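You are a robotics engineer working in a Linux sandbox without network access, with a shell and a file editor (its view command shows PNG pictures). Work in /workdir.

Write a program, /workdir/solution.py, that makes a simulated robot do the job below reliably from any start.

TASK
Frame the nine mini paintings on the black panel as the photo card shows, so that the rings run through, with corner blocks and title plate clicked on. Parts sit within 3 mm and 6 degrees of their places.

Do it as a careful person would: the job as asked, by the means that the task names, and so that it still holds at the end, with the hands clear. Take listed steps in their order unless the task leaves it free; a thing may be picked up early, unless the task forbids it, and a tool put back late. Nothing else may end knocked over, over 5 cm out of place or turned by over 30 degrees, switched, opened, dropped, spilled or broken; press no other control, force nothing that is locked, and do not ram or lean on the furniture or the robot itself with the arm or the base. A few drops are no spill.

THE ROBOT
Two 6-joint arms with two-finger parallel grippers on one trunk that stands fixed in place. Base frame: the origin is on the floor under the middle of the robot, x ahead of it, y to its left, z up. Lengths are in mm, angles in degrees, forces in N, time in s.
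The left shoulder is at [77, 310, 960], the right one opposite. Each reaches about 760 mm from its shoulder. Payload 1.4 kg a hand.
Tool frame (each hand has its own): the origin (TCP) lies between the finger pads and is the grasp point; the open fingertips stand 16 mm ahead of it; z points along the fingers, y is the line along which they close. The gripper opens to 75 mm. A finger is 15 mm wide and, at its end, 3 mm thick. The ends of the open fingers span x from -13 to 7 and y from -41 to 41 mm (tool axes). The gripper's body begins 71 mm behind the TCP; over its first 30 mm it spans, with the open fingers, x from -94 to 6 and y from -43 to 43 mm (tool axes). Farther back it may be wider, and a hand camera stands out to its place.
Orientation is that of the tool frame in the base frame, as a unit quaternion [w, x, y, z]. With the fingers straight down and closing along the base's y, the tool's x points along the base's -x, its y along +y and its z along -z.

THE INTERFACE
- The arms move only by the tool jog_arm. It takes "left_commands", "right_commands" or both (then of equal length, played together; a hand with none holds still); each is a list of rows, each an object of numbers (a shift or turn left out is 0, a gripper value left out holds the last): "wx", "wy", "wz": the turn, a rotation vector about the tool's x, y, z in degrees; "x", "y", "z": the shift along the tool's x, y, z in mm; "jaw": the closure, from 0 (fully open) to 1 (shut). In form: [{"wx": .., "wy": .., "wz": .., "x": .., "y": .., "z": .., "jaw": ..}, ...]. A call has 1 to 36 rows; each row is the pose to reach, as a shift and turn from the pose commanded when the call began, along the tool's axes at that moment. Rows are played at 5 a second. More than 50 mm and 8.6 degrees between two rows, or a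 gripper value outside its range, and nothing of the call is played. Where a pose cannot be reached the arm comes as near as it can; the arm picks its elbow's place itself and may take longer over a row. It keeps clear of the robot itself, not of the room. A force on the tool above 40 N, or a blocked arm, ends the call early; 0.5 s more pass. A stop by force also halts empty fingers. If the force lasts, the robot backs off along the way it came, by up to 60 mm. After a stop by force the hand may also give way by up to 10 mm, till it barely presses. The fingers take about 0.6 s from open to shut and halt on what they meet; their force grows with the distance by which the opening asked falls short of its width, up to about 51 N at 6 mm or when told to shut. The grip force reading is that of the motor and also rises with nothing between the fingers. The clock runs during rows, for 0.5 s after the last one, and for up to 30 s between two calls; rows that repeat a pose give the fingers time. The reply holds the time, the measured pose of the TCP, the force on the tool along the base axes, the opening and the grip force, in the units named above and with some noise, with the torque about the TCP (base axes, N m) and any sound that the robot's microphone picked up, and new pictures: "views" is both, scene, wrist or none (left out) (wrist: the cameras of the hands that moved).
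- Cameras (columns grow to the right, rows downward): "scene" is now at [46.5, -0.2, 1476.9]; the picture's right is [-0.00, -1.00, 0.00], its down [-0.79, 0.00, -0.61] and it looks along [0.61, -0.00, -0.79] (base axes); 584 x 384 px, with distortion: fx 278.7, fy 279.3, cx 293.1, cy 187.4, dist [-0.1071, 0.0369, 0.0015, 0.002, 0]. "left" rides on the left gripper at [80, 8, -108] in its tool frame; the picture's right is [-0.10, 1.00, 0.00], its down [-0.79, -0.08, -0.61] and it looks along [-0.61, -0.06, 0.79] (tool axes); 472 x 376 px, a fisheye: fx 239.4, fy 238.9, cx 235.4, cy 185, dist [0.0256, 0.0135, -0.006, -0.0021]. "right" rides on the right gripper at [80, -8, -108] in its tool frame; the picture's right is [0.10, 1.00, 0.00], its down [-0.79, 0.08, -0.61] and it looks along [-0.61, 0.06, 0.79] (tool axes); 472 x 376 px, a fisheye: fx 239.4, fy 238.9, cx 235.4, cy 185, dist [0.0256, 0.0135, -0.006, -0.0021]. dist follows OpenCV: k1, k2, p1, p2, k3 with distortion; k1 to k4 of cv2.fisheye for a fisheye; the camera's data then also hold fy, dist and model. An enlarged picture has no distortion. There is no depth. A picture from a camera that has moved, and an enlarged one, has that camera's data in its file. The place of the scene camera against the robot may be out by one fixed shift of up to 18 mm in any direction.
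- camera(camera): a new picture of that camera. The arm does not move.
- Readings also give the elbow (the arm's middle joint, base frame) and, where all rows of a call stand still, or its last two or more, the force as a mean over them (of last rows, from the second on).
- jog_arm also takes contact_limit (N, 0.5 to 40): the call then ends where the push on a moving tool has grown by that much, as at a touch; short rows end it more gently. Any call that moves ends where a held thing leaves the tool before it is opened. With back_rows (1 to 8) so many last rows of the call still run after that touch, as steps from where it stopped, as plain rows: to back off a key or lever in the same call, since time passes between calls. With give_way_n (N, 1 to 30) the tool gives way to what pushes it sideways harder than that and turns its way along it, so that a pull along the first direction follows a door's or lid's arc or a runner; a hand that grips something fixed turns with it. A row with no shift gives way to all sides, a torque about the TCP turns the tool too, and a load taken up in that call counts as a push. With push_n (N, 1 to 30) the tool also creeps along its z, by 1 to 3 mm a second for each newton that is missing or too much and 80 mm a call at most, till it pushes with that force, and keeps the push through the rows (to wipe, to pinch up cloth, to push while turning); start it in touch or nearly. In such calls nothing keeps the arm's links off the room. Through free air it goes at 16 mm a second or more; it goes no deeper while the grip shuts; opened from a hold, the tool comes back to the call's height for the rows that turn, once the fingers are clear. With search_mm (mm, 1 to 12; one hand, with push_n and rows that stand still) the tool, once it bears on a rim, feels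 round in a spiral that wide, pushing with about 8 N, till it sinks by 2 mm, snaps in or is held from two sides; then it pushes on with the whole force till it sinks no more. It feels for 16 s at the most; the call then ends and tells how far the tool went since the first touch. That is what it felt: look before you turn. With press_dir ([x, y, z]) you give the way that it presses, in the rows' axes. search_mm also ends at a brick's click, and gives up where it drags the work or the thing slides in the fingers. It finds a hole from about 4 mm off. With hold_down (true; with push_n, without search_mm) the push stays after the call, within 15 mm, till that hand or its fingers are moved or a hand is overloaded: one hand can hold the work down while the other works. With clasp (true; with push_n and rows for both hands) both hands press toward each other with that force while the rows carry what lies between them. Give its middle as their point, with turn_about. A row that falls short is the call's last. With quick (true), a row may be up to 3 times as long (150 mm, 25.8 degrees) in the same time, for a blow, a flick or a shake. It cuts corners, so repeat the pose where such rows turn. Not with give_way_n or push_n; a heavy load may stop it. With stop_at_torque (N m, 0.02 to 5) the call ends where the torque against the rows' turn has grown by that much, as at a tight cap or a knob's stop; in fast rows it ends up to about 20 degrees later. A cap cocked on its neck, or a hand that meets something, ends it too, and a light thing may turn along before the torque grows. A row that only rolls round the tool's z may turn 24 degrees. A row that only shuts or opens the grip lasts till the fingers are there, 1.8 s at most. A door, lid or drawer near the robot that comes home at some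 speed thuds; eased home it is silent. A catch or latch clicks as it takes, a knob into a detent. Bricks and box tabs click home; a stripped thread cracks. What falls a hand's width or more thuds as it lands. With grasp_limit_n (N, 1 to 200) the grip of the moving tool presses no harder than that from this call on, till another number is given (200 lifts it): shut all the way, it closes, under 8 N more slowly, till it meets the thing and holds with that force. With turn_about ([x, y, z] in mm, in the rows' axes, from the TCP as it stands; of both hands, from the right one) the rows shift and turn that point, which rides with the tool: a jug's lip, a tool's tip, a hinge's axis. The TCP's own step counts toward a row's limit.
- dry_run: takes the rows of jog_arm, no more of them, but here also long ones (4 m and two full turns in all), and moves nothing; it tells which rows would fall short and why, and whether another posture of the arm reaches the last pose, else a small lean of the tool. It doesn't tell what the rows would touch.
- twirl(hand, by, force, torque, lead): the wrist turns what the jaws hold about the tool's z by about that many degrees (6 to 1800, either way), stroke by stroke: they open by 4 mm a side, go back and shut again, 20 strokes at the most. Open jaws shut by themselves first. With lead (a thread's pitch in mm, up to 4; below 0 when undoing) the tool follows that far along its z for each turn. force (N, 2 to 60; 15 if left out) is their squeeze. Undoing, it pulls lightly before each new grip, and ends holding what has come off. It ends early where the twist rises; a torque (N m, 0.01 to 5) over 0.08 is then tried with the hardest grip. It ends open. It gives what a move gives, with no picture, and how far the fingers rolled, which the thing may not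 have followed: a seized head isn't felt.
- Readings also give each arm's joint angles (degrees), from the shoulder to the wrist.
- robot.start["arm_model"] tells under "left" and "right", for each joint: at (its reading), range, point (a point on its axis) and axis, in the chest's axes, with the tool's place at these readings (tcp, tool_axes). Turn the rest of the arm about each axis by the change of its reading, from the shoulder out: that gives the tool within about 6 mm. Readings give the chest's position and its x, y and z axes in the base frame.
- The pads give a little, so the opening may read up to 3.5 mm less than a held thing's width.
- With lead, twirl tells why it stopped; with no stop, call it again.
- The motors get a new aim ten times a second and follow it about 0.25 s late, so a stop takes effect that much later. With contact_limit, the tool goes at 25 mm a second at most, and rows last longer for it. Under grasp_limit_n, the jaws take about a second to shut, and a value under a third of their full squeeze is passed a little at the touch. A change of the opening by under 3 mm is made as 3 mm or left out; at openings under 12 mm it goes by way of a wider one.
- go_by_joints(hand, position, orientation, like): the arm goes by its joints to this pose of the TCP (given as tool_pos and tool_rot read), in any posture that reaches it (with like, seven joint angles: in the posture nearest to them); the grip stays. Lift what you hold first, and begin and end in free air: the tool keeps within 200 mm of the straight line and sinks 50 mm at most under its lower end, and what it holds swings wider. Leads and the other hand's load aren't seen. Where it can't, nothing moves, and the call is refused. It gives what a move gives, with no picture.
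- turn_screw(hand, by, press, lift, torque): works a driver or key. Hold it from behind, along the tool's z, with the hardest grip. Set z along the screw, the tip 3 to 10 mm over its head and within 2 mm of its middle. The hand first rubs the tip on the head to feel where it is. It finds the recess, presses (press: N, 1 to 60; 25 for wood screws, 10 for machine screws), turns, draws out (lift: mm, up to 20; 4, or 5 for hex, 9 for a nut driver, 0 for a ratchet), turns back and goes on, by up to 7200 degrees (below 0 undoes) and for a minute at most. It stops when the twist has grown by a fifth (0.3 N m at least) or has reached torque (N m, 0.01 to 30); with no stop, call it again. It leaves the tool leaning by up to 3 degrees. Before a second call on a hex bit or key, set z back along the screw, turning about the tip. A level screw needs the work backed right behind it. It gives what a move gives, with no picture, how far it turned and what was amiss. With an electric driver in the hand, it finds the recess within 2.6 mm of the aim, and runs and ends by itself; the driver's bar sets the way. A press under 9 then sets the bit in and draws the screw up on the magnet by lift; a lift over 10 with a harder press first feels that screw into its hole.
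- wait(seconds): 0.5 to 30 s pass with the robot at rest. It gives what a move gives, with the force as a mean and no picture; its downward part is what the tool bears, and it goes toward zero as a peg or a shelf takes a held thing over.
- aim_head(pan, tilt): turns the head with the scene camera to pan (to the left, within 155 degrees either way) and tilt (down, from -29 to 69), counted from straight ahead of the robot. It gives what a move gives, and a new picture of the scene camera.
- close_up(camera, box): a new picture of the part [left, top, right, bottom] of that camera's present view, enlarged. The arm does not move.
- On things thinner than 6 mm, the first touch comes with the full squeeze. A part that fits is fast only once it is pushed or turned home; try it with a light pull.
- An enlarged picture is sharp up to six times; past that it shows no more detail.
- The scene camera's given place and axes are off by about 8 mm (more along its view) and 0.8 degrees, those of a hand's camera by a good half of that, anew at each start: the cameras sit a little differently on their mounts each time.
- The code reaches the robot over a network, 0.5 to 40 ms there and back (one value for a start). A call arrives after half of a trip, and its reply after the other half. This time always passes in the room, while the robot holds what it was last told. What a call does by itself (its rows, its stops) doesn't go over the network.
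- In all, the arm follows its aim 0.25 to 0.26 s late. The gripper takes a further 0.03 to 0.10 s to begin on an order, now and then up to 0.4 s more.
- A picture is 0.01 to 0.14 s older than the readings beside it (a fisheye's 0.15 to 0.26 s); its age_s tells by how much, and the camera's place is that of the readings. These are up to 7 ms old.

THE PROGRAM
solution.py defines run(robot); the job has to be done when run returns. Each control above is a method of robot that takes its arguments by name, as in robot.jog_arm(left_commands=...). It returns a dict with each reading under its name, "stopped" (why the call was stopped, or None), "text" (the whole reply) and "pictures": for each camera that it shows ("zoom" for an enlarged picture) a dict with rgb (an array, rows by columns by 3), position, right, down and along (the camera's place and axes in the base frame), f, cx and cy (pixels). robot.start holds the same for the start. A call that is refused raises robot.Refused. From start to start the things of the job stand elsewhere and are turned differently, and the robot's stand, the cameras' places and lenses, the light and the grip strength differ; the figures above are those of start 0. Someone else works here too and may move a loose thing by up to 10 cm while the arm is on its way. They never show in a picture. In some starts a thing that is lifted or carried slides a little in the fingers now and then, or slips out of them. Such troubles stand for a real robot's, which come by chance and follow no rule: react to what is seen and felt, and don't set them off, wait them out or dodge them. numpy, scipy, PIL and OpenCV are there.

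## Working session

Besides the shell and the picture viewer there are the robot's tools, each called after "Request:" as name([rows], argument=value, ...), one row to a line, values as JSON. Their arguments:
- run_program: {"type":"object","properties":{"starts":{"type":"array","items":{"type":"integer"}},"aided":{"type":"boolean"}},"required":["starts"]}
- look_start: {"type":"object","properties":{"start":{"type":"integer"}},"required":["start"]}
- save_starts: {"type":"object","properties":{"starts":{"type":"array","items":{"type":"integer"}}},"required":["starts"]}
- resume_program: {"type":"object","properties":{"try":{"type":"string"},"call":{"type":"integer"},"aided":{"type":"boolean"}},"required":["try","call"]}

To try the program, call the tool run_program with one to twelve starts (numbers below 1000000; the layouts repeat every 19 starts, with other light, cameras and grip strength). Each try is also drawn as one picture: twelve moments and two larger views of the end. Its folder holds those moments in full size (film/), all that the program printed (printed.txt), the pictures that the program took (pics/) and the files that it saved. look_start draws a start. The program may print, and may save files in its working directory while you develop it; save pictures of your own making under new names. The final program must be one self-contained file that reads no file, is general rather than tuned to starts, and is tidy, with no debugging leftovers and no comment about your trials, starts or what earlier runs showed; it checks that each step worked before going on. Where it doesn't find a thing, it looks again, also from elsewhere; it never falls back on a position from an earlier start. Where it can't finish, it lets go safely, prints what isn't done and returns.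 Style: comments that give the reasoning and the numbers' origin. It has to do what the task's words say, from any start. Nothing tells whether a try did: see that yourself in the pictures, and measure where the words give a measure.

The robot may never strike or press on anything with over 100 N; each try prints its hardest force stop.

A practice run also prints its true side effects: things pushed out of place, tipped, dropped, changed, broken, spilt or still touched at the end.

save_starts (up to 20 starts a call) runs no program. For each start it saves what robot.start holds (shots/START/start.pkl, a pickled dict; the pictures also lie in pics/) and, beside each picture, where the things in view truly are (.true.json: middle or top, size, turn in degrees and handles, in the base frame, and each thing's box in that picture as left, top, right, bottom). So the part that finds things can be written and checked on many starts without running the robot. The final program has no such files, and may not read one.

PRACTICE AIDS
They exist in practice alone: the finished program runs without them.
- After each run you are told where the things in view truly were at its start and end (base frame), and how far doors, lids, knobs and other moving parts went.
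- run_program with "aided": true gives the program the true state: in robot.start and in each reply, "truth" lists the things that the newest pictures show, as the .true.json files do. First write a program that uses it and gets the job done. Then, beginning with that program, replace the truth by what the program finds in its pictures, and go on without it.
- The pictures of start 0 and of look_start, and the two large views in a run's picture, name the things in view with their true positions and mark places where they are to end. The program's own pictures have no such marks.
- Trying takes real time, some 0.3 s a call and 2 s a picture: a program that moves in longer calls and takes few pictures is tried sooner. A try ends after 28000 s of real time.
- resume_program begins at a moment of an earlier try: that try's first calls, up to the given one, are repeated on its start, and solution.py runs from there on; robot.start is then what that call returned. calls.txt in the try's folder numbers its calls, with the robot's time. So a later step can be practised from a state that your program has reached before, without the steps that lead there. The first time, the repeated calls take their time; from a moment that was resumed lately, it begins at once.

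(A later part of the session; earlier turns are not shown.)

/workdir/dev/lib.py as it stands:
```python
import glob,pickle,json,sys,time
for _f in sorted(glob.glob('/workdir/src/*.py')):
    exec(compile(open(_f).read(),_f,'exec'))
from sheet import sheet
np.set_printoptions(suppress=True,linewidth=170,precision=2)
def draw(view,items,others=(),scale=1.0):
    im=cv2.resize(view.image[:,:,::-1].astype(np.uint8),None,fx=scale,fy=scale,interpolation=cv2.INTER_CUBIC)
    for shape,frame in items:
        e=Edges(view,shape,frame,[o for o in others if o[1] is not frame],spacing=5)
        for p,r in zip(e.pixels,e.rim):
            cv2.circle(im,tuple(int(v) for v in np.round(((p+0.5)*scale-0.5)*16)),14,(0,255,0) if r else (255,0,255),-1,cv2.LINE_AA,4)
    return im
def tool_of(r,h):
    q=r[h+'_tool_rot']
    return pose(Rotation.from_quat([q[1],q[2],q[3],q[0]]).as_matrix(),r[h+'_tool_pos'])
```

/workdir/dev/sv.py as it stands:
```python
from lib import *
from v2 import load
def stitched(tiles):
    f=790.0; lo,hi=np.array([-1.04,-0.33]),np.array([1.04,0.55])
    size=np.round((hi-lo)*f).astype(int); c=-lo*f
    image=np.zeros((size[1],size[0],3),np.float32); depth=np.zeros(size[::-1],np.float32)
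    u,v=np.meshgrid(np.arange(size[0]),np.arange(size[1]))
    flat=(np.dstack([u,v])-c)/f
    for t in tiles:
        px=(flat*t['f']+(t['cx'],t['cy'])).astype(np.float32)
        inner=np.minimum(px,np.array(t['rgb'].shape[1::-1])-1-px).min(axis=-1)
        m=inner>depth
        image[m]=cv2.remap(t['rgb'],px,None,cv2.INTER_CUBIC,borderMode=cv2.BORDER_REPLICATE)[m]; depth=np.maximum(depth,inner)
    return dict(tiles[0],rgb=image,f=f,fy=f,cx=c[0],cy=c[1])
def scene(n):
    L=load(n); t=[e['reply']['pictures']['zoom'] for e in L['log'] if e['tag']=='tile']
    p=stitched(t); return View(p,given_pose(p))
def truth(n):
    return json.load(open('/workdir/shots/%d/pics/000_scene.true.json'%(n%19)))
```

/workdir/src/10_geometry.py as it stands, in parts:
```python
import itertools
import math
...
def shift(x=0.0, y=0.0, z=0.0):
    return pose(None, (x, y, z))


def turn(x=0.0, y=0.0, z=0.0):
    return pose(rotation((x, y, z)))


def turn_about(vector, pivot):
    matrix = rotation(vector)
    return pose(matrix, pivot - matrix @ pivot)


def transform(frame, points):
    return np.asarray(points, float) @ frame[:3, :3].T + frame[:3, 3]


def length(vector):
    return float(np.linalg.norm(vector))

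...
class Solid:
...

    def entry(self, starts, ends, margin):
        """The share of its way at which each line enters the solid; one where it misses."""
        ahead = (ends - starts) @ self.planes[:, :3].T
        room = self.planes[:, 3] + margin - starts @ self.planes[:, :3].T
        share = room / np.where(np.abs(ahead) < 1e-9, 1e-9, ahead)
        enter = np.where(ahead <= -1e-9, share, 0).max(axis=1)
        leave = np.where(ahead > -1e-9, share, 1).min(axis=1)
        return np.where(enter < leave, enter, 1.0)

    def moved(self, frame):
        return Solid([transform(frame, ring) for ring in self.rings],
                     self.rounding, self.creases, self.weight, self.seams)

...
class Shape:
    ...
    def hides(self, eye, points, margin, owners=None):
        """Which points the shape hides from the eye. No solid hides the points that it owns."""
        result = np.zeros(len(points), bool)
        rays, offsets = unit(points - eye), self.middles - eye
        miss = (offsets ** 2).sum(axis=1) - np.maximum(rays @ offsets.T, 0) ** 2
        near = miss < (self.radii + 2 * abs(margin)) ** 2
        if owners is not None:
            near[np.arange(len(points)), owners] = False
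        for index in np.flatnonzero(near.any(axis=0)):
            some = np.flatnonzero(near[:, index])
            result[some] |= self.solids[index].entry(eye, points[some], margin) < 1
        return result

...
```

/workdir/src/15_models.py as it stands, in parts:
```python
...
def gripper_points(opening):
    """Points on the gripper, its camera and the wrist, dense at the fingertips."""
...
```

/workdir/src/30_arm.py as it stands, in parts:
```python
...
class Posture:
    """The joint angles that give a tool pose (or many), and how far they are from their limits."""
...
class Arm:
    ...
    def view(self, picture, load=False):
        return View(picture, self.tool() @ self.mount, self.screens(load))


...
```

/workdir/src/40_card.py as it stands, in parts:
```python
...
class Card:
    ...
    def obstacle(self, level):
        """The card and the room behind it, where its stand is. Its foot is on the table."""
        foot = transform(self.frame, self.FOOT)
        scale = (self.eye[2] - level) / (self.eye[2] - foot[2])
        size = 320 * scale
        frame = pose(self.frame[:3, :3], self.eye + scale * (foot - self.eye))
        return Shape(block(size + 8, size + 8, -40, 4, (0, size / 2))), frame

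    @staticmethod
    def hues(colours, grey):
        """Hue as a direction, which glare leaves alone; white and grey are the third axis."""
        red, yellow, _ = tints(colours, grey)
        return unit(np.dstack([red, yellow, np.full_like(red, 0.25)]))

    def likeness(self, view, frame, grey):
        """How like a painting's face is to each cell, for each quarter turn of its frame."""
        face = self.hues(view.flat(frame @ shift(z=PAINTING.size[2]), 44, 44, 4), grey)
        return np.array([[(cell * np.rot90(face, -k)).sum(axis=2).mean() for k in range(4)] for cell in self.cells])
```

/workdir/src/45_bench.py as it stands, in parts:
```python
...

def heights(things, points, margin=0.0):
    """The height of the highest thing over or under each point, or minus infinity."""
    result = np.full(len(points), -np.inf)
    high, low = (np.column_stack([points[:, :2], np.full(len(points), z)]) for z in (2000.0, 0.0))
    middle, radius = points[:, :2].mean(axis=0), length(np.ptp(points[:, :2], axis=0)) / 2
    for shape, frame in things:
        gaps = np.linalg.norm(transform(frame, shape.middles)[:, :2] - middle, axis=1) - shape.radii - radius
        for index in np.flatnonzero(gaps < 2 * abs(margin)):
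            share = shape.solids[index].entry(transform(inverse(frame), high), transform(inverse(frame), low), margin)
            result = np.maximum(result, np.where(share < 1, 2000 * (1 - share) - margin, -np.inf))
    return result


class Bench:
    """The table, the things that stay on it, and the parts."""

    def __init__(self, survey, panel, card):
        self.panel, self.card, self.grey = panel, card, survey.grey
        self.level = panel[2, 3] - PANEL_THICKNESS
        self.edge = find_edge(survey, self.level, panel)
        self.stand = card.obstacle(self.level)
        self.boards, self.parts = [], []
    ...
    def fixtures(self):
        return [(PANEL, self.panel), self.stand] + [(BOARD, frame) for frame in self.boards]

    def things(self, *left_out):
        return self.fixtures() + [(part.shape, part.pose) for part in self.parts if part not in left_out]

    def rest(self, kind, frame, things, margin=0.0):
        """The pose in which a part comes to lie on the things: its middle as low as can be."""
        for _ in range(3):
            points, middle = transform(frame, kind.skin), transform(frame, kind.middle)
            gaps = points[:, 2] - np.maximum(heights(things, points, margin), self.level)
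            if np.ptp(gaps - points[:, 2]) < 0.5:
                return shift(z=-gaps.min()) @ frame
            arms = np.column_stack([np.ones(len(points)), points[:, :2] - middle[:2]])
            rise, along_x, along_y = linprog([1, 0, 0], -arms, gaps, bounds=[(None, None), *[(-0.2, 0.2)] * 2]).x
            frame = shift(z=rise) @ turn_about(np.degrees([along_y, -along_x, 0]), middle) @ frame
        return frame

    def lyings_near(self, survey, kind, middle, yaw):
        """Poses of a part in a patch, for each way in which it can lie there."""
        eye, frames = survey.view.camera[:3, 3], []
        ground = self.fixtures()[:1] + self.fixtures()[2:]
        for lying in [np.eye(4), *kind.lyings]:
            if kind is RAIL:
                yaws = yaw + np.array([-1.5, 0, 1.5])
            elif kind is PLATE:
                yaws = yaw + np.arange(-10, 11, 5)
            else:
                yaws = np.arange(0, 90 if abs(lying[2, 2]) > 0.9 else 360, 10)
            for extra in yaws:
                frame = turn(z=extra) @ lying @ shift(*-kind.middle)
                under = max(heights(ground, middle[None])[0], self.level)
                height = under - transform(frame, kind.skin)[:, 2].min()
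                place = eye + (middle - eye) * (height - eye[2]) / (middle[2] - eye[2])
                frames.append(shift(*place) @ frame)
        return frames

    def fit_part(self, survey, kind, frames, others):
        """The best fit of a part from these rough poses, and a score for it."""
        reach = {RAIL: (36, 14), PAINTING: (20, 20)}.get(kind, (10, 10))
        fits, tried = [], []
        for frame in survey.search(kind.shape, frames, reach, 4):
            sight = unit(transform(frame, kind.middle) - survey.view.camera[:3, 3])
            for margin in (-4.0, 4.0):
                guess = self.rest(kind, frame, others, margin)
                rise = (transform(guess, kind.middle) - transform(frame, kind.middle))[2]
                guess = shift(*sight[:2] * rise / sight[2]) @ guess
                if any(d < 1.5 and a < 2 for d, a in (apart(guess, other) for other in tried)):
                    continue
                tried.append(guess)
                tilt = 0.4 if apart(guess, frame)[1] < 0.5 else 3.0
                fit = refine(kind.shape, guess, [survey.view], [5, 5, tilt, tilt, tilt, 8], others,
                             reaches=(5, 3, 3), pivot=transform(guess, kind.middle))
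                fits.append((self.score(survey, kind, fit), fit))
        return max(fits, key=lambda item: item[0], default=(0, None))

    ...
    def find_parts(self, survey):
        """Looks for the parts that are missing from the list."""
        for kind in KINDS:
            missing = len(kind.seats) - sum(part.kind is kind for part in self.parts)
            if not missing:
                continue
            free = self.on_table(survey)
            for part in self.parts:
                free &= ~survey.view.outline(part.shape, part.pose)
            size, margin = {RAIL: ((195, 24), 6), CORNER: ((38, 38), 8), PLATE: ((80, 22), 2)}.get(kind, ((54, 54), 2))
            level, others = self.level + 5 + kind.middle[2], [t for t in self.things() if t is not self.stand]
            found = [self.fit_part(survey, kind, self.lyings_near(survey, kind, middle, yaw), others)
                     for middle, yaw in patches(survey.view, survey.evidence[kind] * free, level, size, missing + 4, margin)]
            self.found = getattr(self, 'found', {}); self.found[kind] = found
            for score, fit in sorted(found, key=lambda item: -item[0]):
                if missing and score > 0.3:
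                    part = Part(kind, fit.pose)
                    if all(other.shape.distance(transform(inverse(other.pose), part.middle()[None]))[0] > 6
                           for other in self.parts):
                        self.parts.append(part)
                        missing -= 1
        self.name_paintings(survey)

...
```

```bash
cd /workdir
python - <<'E'
s=open('src/45_bench.py').read()
a=s.index("def heights("); b=s.index("class Bench:")
s=s[:a]+'''class Terrain:
    """A map, in cells of 1 mm, of how high the things stand. Each solid counts as flat-topped."""

    CORNER, SIZE = np.array([60, -900]), (960, 1800)

    def __init__(self, things, level):
        self.maps = {0: np.full(self.SIZE, level, np.float32)}
        hulls = [transform(frame, solid.hull()) for shape, frame in things for solid in shape.solids]
        for hull in sorted(hulls, key=lambda points: points[:, 2].max()):
            outline = cv2.convexHull(np.int32(np.round((hull[:, :2] - self.CORNER)[:, ::-1] * 8)))
            cv2.fillConvexPoly(self.maps[0], outline, float(hull[:, 2].max()), shift=3)

    def at(self, points, margin=0):
        """The greatest height within `margin` of each point; below zero, the least."""
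        if margin not in self.maps:
            size = 2 * abs(margin) + 1
            kernel = cv2.getStructuringElement(cv2.MORPH_ELLIPSE if size < 12 else cv2.MORPH_RECT, (size, size))
            self.maps[margin] = (cv2.dilate if margin > 0 else cv2.erode)(self.maps[0], kernel)
        cells = np.clip(np.round(points[..., :2] - self.CORNER).astype(int), 0, np.array(self.SIZE) - 1)
        return self.maps[margin][cells[..., 0], cells[..., 1]]

    def gap(self, points, margin=0):
        """How far the lowest of the points is above the things."""
        return (points[..., 2] - self.at(points, margin)).min(axis=-1)

    def rest(self, kind, frame, margin=0):
        """The pose in which a part comes to lie here: its middle as low as can be."""
        for _ in range(3):
            points, middle = transform(frame, kind.skin), transform(frame, kind.middle)
            heights = self.at(points, margin)
            if np.ptp(heights) < 0.5:
                break
            arms = np.column_stack([np.ones(len(points)), points[:, :2] - middle[:2]])
            rise, along_x, along_y = linprog([1, 0, 0], -arms, points[:, 2] - heights,
                                             bounds=[(None, None), *[(-0.2, 0.2)] * 2]).x
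            frame = shift(z=rise) @ turn_about(np.degrees([along_y, -along_x, 0]), middle) @ frame
        return shift(z=-self.gap(transform(frame, kind.skin), margin)) @ frame


'''+s[b:]
a=s.index("    def rest(self, kind, frame, things"); b=s.index("    def lyings_near")
s=s[:a]+'''    def terrain(self, *left_out):
        return Terrain(self.things(*left_out), self.level)

'''+s[b:]
s=s.replace("def lyings_near(self, survey, kind, middle, yaw):","@staticmethod\n    def lyings_near(survey, ground, kind, middle, yaw):")
s=s.replace("        ground = self.fixtures()[:1] + self.fixtures()[2:]\n","")
s=s.replace("""                under = max(heights(ground, middle[None])[0], self.level)
                height = under - transform""","""                height = ground.at(middle) - transform""")
s=s.replace("def fit_part(self, survey, kind, frames, others):","def fit_part(self, survey, ground, kind, frames):")
s=s.replace("        fits, tried = [], []\n","        fits, tried, others = [], [], self.things()\n")
s=s.replace("for margin in (-4.0, 4.0):\n                guess = self.rest(kind, frame, others, margin)","for margin in (-4, 4):\n                guess = ground.rest(kind, frame, margin)")
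s=s.replace("level, others = self.level + 5 + kind.middle[2], [t for t in self.things() if t is not self.stand]","level, ground = self.level + 5 + kind.middle[2], self.terrain()")
s=s.replace("self.fit_part(survey, kind, self.lyings_near(survey, kind, middle, yaw), others)","self.fit_part(survey, ground, kind, self.lyings_near(survey, ground, kind, middle, yaw))")
open('src/45_bench.py','w').write(s)
s=open('src/10_geometry.py').read()
a=s.index("    def entry(self"); b=s.index("    def moved(")
s=s[:a]+'''    def crossed(self, eye, points, margin):
        """Which lines of sight from the eye to the points run through the solid."""
        ahead = (points - eye) @ self.planes[:, :3].T
        room = self.planes[:, 3] + margin - self.planes[:, :3] @ eye
        share = room / np.where(np.abs(ahead) < 1e-9, 1e-9, ahead)
        enter = np.where(ahead <= -1e-9, share, 0).max(axis=1)
        leave = np.where(ahead > -1e-9, share, 1).min(axis=1)
        return enter < leave

'''+s[b:]
s=s.replace(".entry(eye, points[some], margin) < 1",".crossed(eye, points[some], margin)")
s=s.replace('''def transform(frame, points):
    return np.asarray(points, float) @ frame[:3, :3].T + frame[:3, 3]
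''','''def transform(frame, points):
    """Points in a frame's axes as points outside it; a stack of frames gives a stack of results."""
    if frame.ndim > 2:
        return points @ np.swapaxes(frame[..., :3, :3], -1, -2) + frame[..., None, :3, 3]
    return np.asarray(points, float) @ frame[:3, :3].T + frame[:3, 3]
''')
open('src/10_geometry.py','w').write(s)
E
cat > src/50_plan.py <<'E'
# ----------------------------------------------------------------------------
# Planning: which hand takes a part how, and where it has to be set down on
# the way. Costs are in rough units of risk; a fresh grip costs REGRIP.
# ----------------------------------------------------------------------------

REGRIP = 4.0
HOVER = 40.0            # a hand has to reach this far above each grip, too
LEANS = np.arange(-40, 56, 5)


class Grasp:
    """A tool pose in a part's frame. A lean above zero lowers the camera."""

    def __init__(self, frame, width, lean, cost=0.0, fit_to_seat=True):
        self.frame, self.width, self.lean, self.cost, self.fit_to_seat = frame, width, lean, cost, fit_to_seat


def pinch(height, depth, floor, lean):
    """The tool with its pads about a point on the z axis, and its tips no lower than `floor`."""
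    sin, cos = abs(math.sin(math.radians(lean))), math.cos(math.radians(lean))
    half = (FINGER_FRONT - FINGER[-1][1]) / 2
    if cos > 0.3:
        depth = min(depth, (height - floor - half * sin) / cos)
    return shift(z=height) @ turn(y=180 - lean) @ shift(half - FINGER_FRONT, 0, depth - FINGER_TIP)


def all_grasps():
    """Grips across the middle for exact work, and off the middle for things at the end of the reach."""
    grasps = {kind: [] for kind in KINDS}
    for lean in LEANS:
        for yaw in (0, 90, 180, 270):
            for offset in (0, -16):
                frame = turn(z=yaw) @ shift(offset) @ pinch(9.5, 7, 3, lean)
                grasps[PAINTING].append(Grasp(frame, 50, lean, abs(offset) / 8, offset == 0))
        for yaw in (0, 180):
            for offset in (0, -26):
                frame = turn(z=yaw) @ shift(offset) @ pinch(6, 5, 2, lean)
                grasps[PLATE].append(Grasp(frame, 22, lean, abs(offset) / 12, offset == 0))
            # 25 mm off the middle of a rail, its near end comes into the camera's view.
            for offset in (-80, -55, -25, 15, 55, 80):
                frame = turn(z=yaw) @ shift(offset) @ pinch(19, 8, 8, lean)
                grasps[RAIL].append(Grasp(frame, 20, lean, abs(offset + 25) / 50 + (offset / 60) ** 2))
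    for lean in range(-130, 181, 5):
        for yaw in (0, 90, 180, 270):
            if lean % 10 == 0 or abs(lean) < 60:
                grasps[CORNER].append(Grasp(turn(z=yaw) @ pinch(30.75, 9, 0, lean), 34, lean))
            if 30 <= lean < 60:
                grasps[CORNER].append(Grasp(turn(z=yaw) @ shift(-10) @ pinch(30.75, 9, 0, lean), 34, lean, 1.5, False))
    return grasps


GRASPS = all_grasps()


@functools.lru_cache(maxsize=None)
def hand_points(opening):
    """The fingertips, whose place is well known, and the rest of the hand."""
    points = gripper_points(opening)
    return points[points[:, 2] > -30], points[points[:, 2] <= -30]


def crowding(terrain, tools, opening):
    """The cost of the things near the hand as it comes down to these poses."""
    tips, body = (transform(tools, points) for points in hand_points(round(opening)))
    blocked = (terrain.gap(tips, 1) < -0.5) | (terrain.gap(body, 6) < 4)
    return np.where(blocked, np.inf, 0.8 * (terrain.gap(tips, 4) < -0.5) + 0.8 * (terrain.gap(body, 12) < 12))


def strain(arm, tools):
    """The cost of these poses for an arm: near its limits it cannot correct its aim."""
    read = shift(*-arm.errors[10:13]) @ tools
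    room = np.minimum(Posture(arm.base, read).room, Posture(arm.base, shift(z=HOVER) @ read).room + 2)
    lean = np.degrees(np.arccos(np.clip(-tools[..., 2, 2], -1, 1)))
    return np.where(room < 3, np.inf, np.maximum(14 - room, 0) ** 2 / 40 + (lean / 30) ** 2)


def pose_costs(arm, terrain, frame, grasps, spare):
    """The cost of each grasp on a thing at this pose, with the fingers `spare` wider than it."""
    tools = frame @ np.array([grasp.frame for grasp in grasps])
    costs = strain(arm, tools)
    widths = np.array([grasp.width for grasp in grasps])
    for width in set(widths):
        some = np.flatnonzero((widths == width) & (costs < np.inf))
        costs[some] += crowding(terrain, tools[some], width + spare)
    return costs


def seat_poses(kind, seat):
    return [kind.seats[seat] @ turn(z=yaw) for yaw in range(0, 360, kind.same)]


def seat_costs(arm, terrain, panel, kind, seat):
    """For each grasp the cost of the best way to hold the part on this seat, and that way."""
    grasps, frames = GRASPS[kind], seat_poses(kind, seat)
    # A corner block is let go on its peg before the fingertips meet the rails.
    lift = shift(z=7 if kind is CORNER else 0)
    costs = np.array([pose_costs(arm, terrain, lift @ panel @ frame, grasps, 5) for frame in frames])
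    # The lower the camera, the flatter it sees the seat.
    extra = [(grasp.lean / (20 if grasp.lean > 0 else 35)) ** 2 if grasp.fit_to_seat and grasp.lean <= 35 else np.inf
             for grasp in grasps]
    return costs.min(axis=0) + extra, [frames[index] for index in costs.argmin(axis=0)]
E
sed -i 's/^import itertools/import functools\nimport itertools/' src/10_geometry.py
cd dev && cat > r2.py <<'E'
from lib import *
class A:
    def __init__(s,n,y): s.name=n; s.base=np.array([60,y,960.]); s.errors=np.zeros(19)
arms=[A('L',300),A('R',-300)]
for x in (460,445,425,410,360):
  for y in (0,-35,-60,-110,-168):
    P=shift(x,y,751.6)@turn(z=-90); t=Terrain([(PANEL,P)],740); o=[]
    for k,seats in ((RAIL,range(4)),(CORNER,range(4)),(PAINTING,(0,2,8)),(PLATE,(0,))):
        for s in seats:
            r=[]
            for a in arms:
                c=seat_costs(a,t,P,k,s)[0]+[g.cost for g in GRASPS[k]]; r.append(c.min())
            o.append('/'.join('-' if np.isinf(c) else '%.0f'%c for c in r))
        o.append('|')
    print(x,y,' '.join(o))
E
python r2.py; python t2.py 0 9 18
```

```text
460 0 4/4 0/3 0/0 3/0 | -/1 1/- 0/1 1/0 | 1/4 4/1 0/0 | 0/0 |
460 -35 5/3 0/2 0/0 5/0 | -/1 2/- 0/0 1/0 | 1/3 -/0 1/0 | 0/0 |
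460 -60 6/2 0/1 0/0 8/0 | -/1 2/- 0/0 2/0 | 2/2 -/0 2/0 | 0/0 |
460 -110 9/2 0/0 0/0 -/0 | -/1 4/4 0/0 4/0 | 3/1 -/0 3/0 | 0/0 |
460 -168 -/1 1/0 1/0 -/0 | -/1 -/2 0/0 -/0 | -/0 -/0 -/0 | 1/0 |
445 0 3/3 0/2 0/0 2/0 | -/0 0/- 0/0 0/0 | 1/4 4/1 0/0 | 0/0 |
445 -35 4/2 0/1 0/0 5/0 | -/0 1/- 0/0 1/0 | 1/2 6/0 1/0 | 0/0 |
445 -60 6/1 0/1 0/0 7/0 | -/0 1/7 0/0 2/0 | 1/2 -/0 1/0 | 0/0 |
445 -110 -/1 0/0 0/0 9/0 | -/0 3/3 0/0 4/0 | 3/1 -/0 3/0 | 0/0 |
445 -168 -/0 1/0 1/0 -/0 | -/0 -/1 0/0 -/0 | 7/0 -/0 -/0 | 1/0 |
425 0 3/3 0/2 0/0 2/0 | -/0 0/- 0/0 0/0 | 0/3 3/0 0/0 | 0/0 |
425 -35 5/2 0/1 0/0 4/0 | -/0 1/- 0/0 1/0 | 1/2 4/0 0/0 | 0/0 |
425 -60 6/1 0/0 0/0 6/0 | -/0 1/5 0/0 1/0 | 1/1 -/0 1/0 | 0/0 |
425 -110 9/1 0/0 0/0 8/0 | -/0 3/3 0/0 3/0 | 2/0 -/0 2/0 | 0/0 |
425 -168 -/0 1/0 1/0 -/0 | -/0 5/1 0/0 -/0 | 5/0 -/0 5/0 | 1/0 |
410 0 2/2 0/1 0/0 1/0 | -/0 0/- 0/0 0/0 | 0/2 2/0 0/0 | 0/0 |
410 -35 4/1 0/1 0/0 3/0 | -/0 1/5 0/0 1/0 | 0/1 4/0 0/0 | 0/0 |
410 -60 5/1 0/0 0/0 5/0 | -/0 1/4 0/0 1/0 | 1/1 5/0 1/0 | 0/0 |
410 -110 7/0 0/0 0/0 7/0 | -/0 2/2 0/0 3/0 | 2/0 -/0 2/0 | 0/0 |
410 -168 -/0 0/0 1/0 -/0 | -/0 4/1 0/0 -/0 | 4/0 -/0 4/0 | 1/0 |
360 0 0/0 0/0 0/0 0/0 | 5/0 0/5 0/0 0/0 | 0/1 1/0 0/0 | 0/0 |
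360 -35 1/0 0/0 0/0 2/0 | -/0 0/3 0/0 0/0 | 0/0 2/0 0/0 | 0/0 |
360 -60 2/0 0/0 0/0 3/0 | -/0 0/2 0/0 0/0 | 0/0 2/0 0/0 | 0/0 |
360 -110 3/0 0/0 0/0 6/0 | -/0 1/1 0/0 2/0 | 0/0 5/0 1/0 | 0/0 |
360 -168 6/0 0/0 0/0 -/0 | -/0 2/0 0/0 5/0 | 2/0 -/0 3/0 | 0/0 |
0 0.79 edge 299 2 18 pain d2 t1 rail d2 t0 corn d3 t1 012345678 yaw 1 0.80/0.36 0.92/0.25 0.86/0.27 0.88/0.39 lk 0.96 0.03 5s
9 0.80 edge 299 2 18 pain d1 t6 rail d3 t6 corn d1 t0 012345678 yaw 2 0.83/0.12 0.94/0.29 0.81/0.28 0.77/0.44 lk 0.97 0.03 5s
18 0.78 edge 199 2 18 pain d1 t0 rail d1 t0 corn d1 t0 012345678 yaw 1 0.79/0.35 0.90/0.39 0.80/0.19 0.78/0.45 lk 0.94 0.03 5s
```

```bash
cd /workdir && ls -la . src dev && wc -l src/*.py
```

```text
.:
total 44
drwxr-xr-x  9 agent agent 4096 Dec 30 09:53 .
drwxr-xr-x 22 root  root  4096 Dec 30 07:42 ..
drwxr-xr-x  3 agent agent 4096 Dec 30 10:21 dev
drwxr-xr-x  2 agent agent 4096 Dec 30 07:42 pics
drwxr-xr-x 26 agent agent 4096 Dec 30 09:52 runs
drwxr-xr-x 21 agent agent 4096 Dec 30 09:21 shots
-rw-r--r--  1 agent agent 1078 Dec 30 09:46 solution.py
drwxr-xr-x  2 agent agent 4096 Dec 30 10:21 src
drwxr-xr-x  3 agent agent 4096 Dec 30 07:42 start0
drwxr-xr-x  2 agent agent 4096 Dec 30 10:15 view

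dev:
total 34148
drwxr-xr-x 3 agent agent     4096 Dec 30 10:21 .
drwxr-xr-x 9 agent agent     4096 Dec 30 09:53 ..
drwxr-xr-x 2 agent agent     4096 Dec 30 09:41 __pycache__
-rw-r--r-- 1 agent agent     3270 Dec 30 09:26 base.py
-rw-r--r-- 1 agent agent    75630 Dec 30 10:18 benches.pkl
-rw-r--r-- 1 agent agent     2005 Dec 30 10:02 dims.py
-rw-r--r-- 1 agent agent     2848 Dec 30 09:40 exp.py
-rw-r--r-- 1 agent agent      798 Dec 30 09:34 lib.py
-rw-r--r-- 1 agent agent     1067 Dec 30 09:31 m1.py
-rw-r--r-- 1 agent agent 34793733 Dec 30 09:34 m2.pkl
-rw-r--r-- 1 agent agent     2060 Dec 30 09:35 m2.py
-rw-r--r-- 1 agent agent     1461 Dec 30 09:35 m3.py
-rw-r--r-- 1 agent agent     1392 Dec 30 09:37 m4.py
-rw-r--r-- 1 agent agent     1775 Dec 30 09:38 m5.py
-rw-r--r-- 1 agent agent     3493 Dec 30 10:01 m6.py
-rw-r--r-- 1 agent agent     1768 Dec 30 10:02 m7.py
-rw-r--r-- 1 agent agent     1845 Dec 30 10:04 m8.py
-rw-r--r-- 1 agent agent     1695 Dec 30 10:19 r1.py
-rw-r--r-- 1 agent agent      650 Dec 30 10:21 r2.py
-rw-r--r-- 1 agent agent      842 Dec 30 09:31 sheet.py
-rw-r--r-- 1 agent agent      970 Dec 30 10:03 sv.py
-rw-r--r-- 1 agent agent      859 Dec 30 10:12 t1.py
-rw-r--r-- 1 agent agent     2289 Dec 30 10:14 t2.py
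-rw-r--r-- 1 agent agent      661 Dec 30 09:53 v1.py
-rw-r--r-- 1 agent agent      907 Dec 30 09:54 v2.py

src:
total 80
drwxr-xr-x 2 agent agent  4096 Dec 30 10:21 .
drwxr-xr-x 9 agent agent  4096 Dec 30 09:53 ..
-rw-r--r-- 1 agent agent 10529 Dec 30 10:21 10_geometry.py
-rw-r--r-- 1 agent agent  6074 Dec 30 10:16 15_models.py
-rw-r--r-- 1 agent agent 12048 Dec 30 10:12 20_vision.py
-rw-r--r-- 1 agent agent 10479 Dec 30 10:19 30_arm.py
-rw-r--r-- 1 agent agent  3841 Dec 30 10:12 40_card.py
-rw-r--r-- 1 agent agent 16022 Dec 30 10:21 45_bench.py
-rw-r--r-- 1 agent agent  4944 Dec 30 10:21 50_plan.py
  244 src/10_geometry.py
  135 src/15_models.py
  224 src/20_vision.py
  213 src/30_arm.py
   71 src/40_card.py
  287 src/45_bench.py
  101 src/50_plan.py
 1275 total
```

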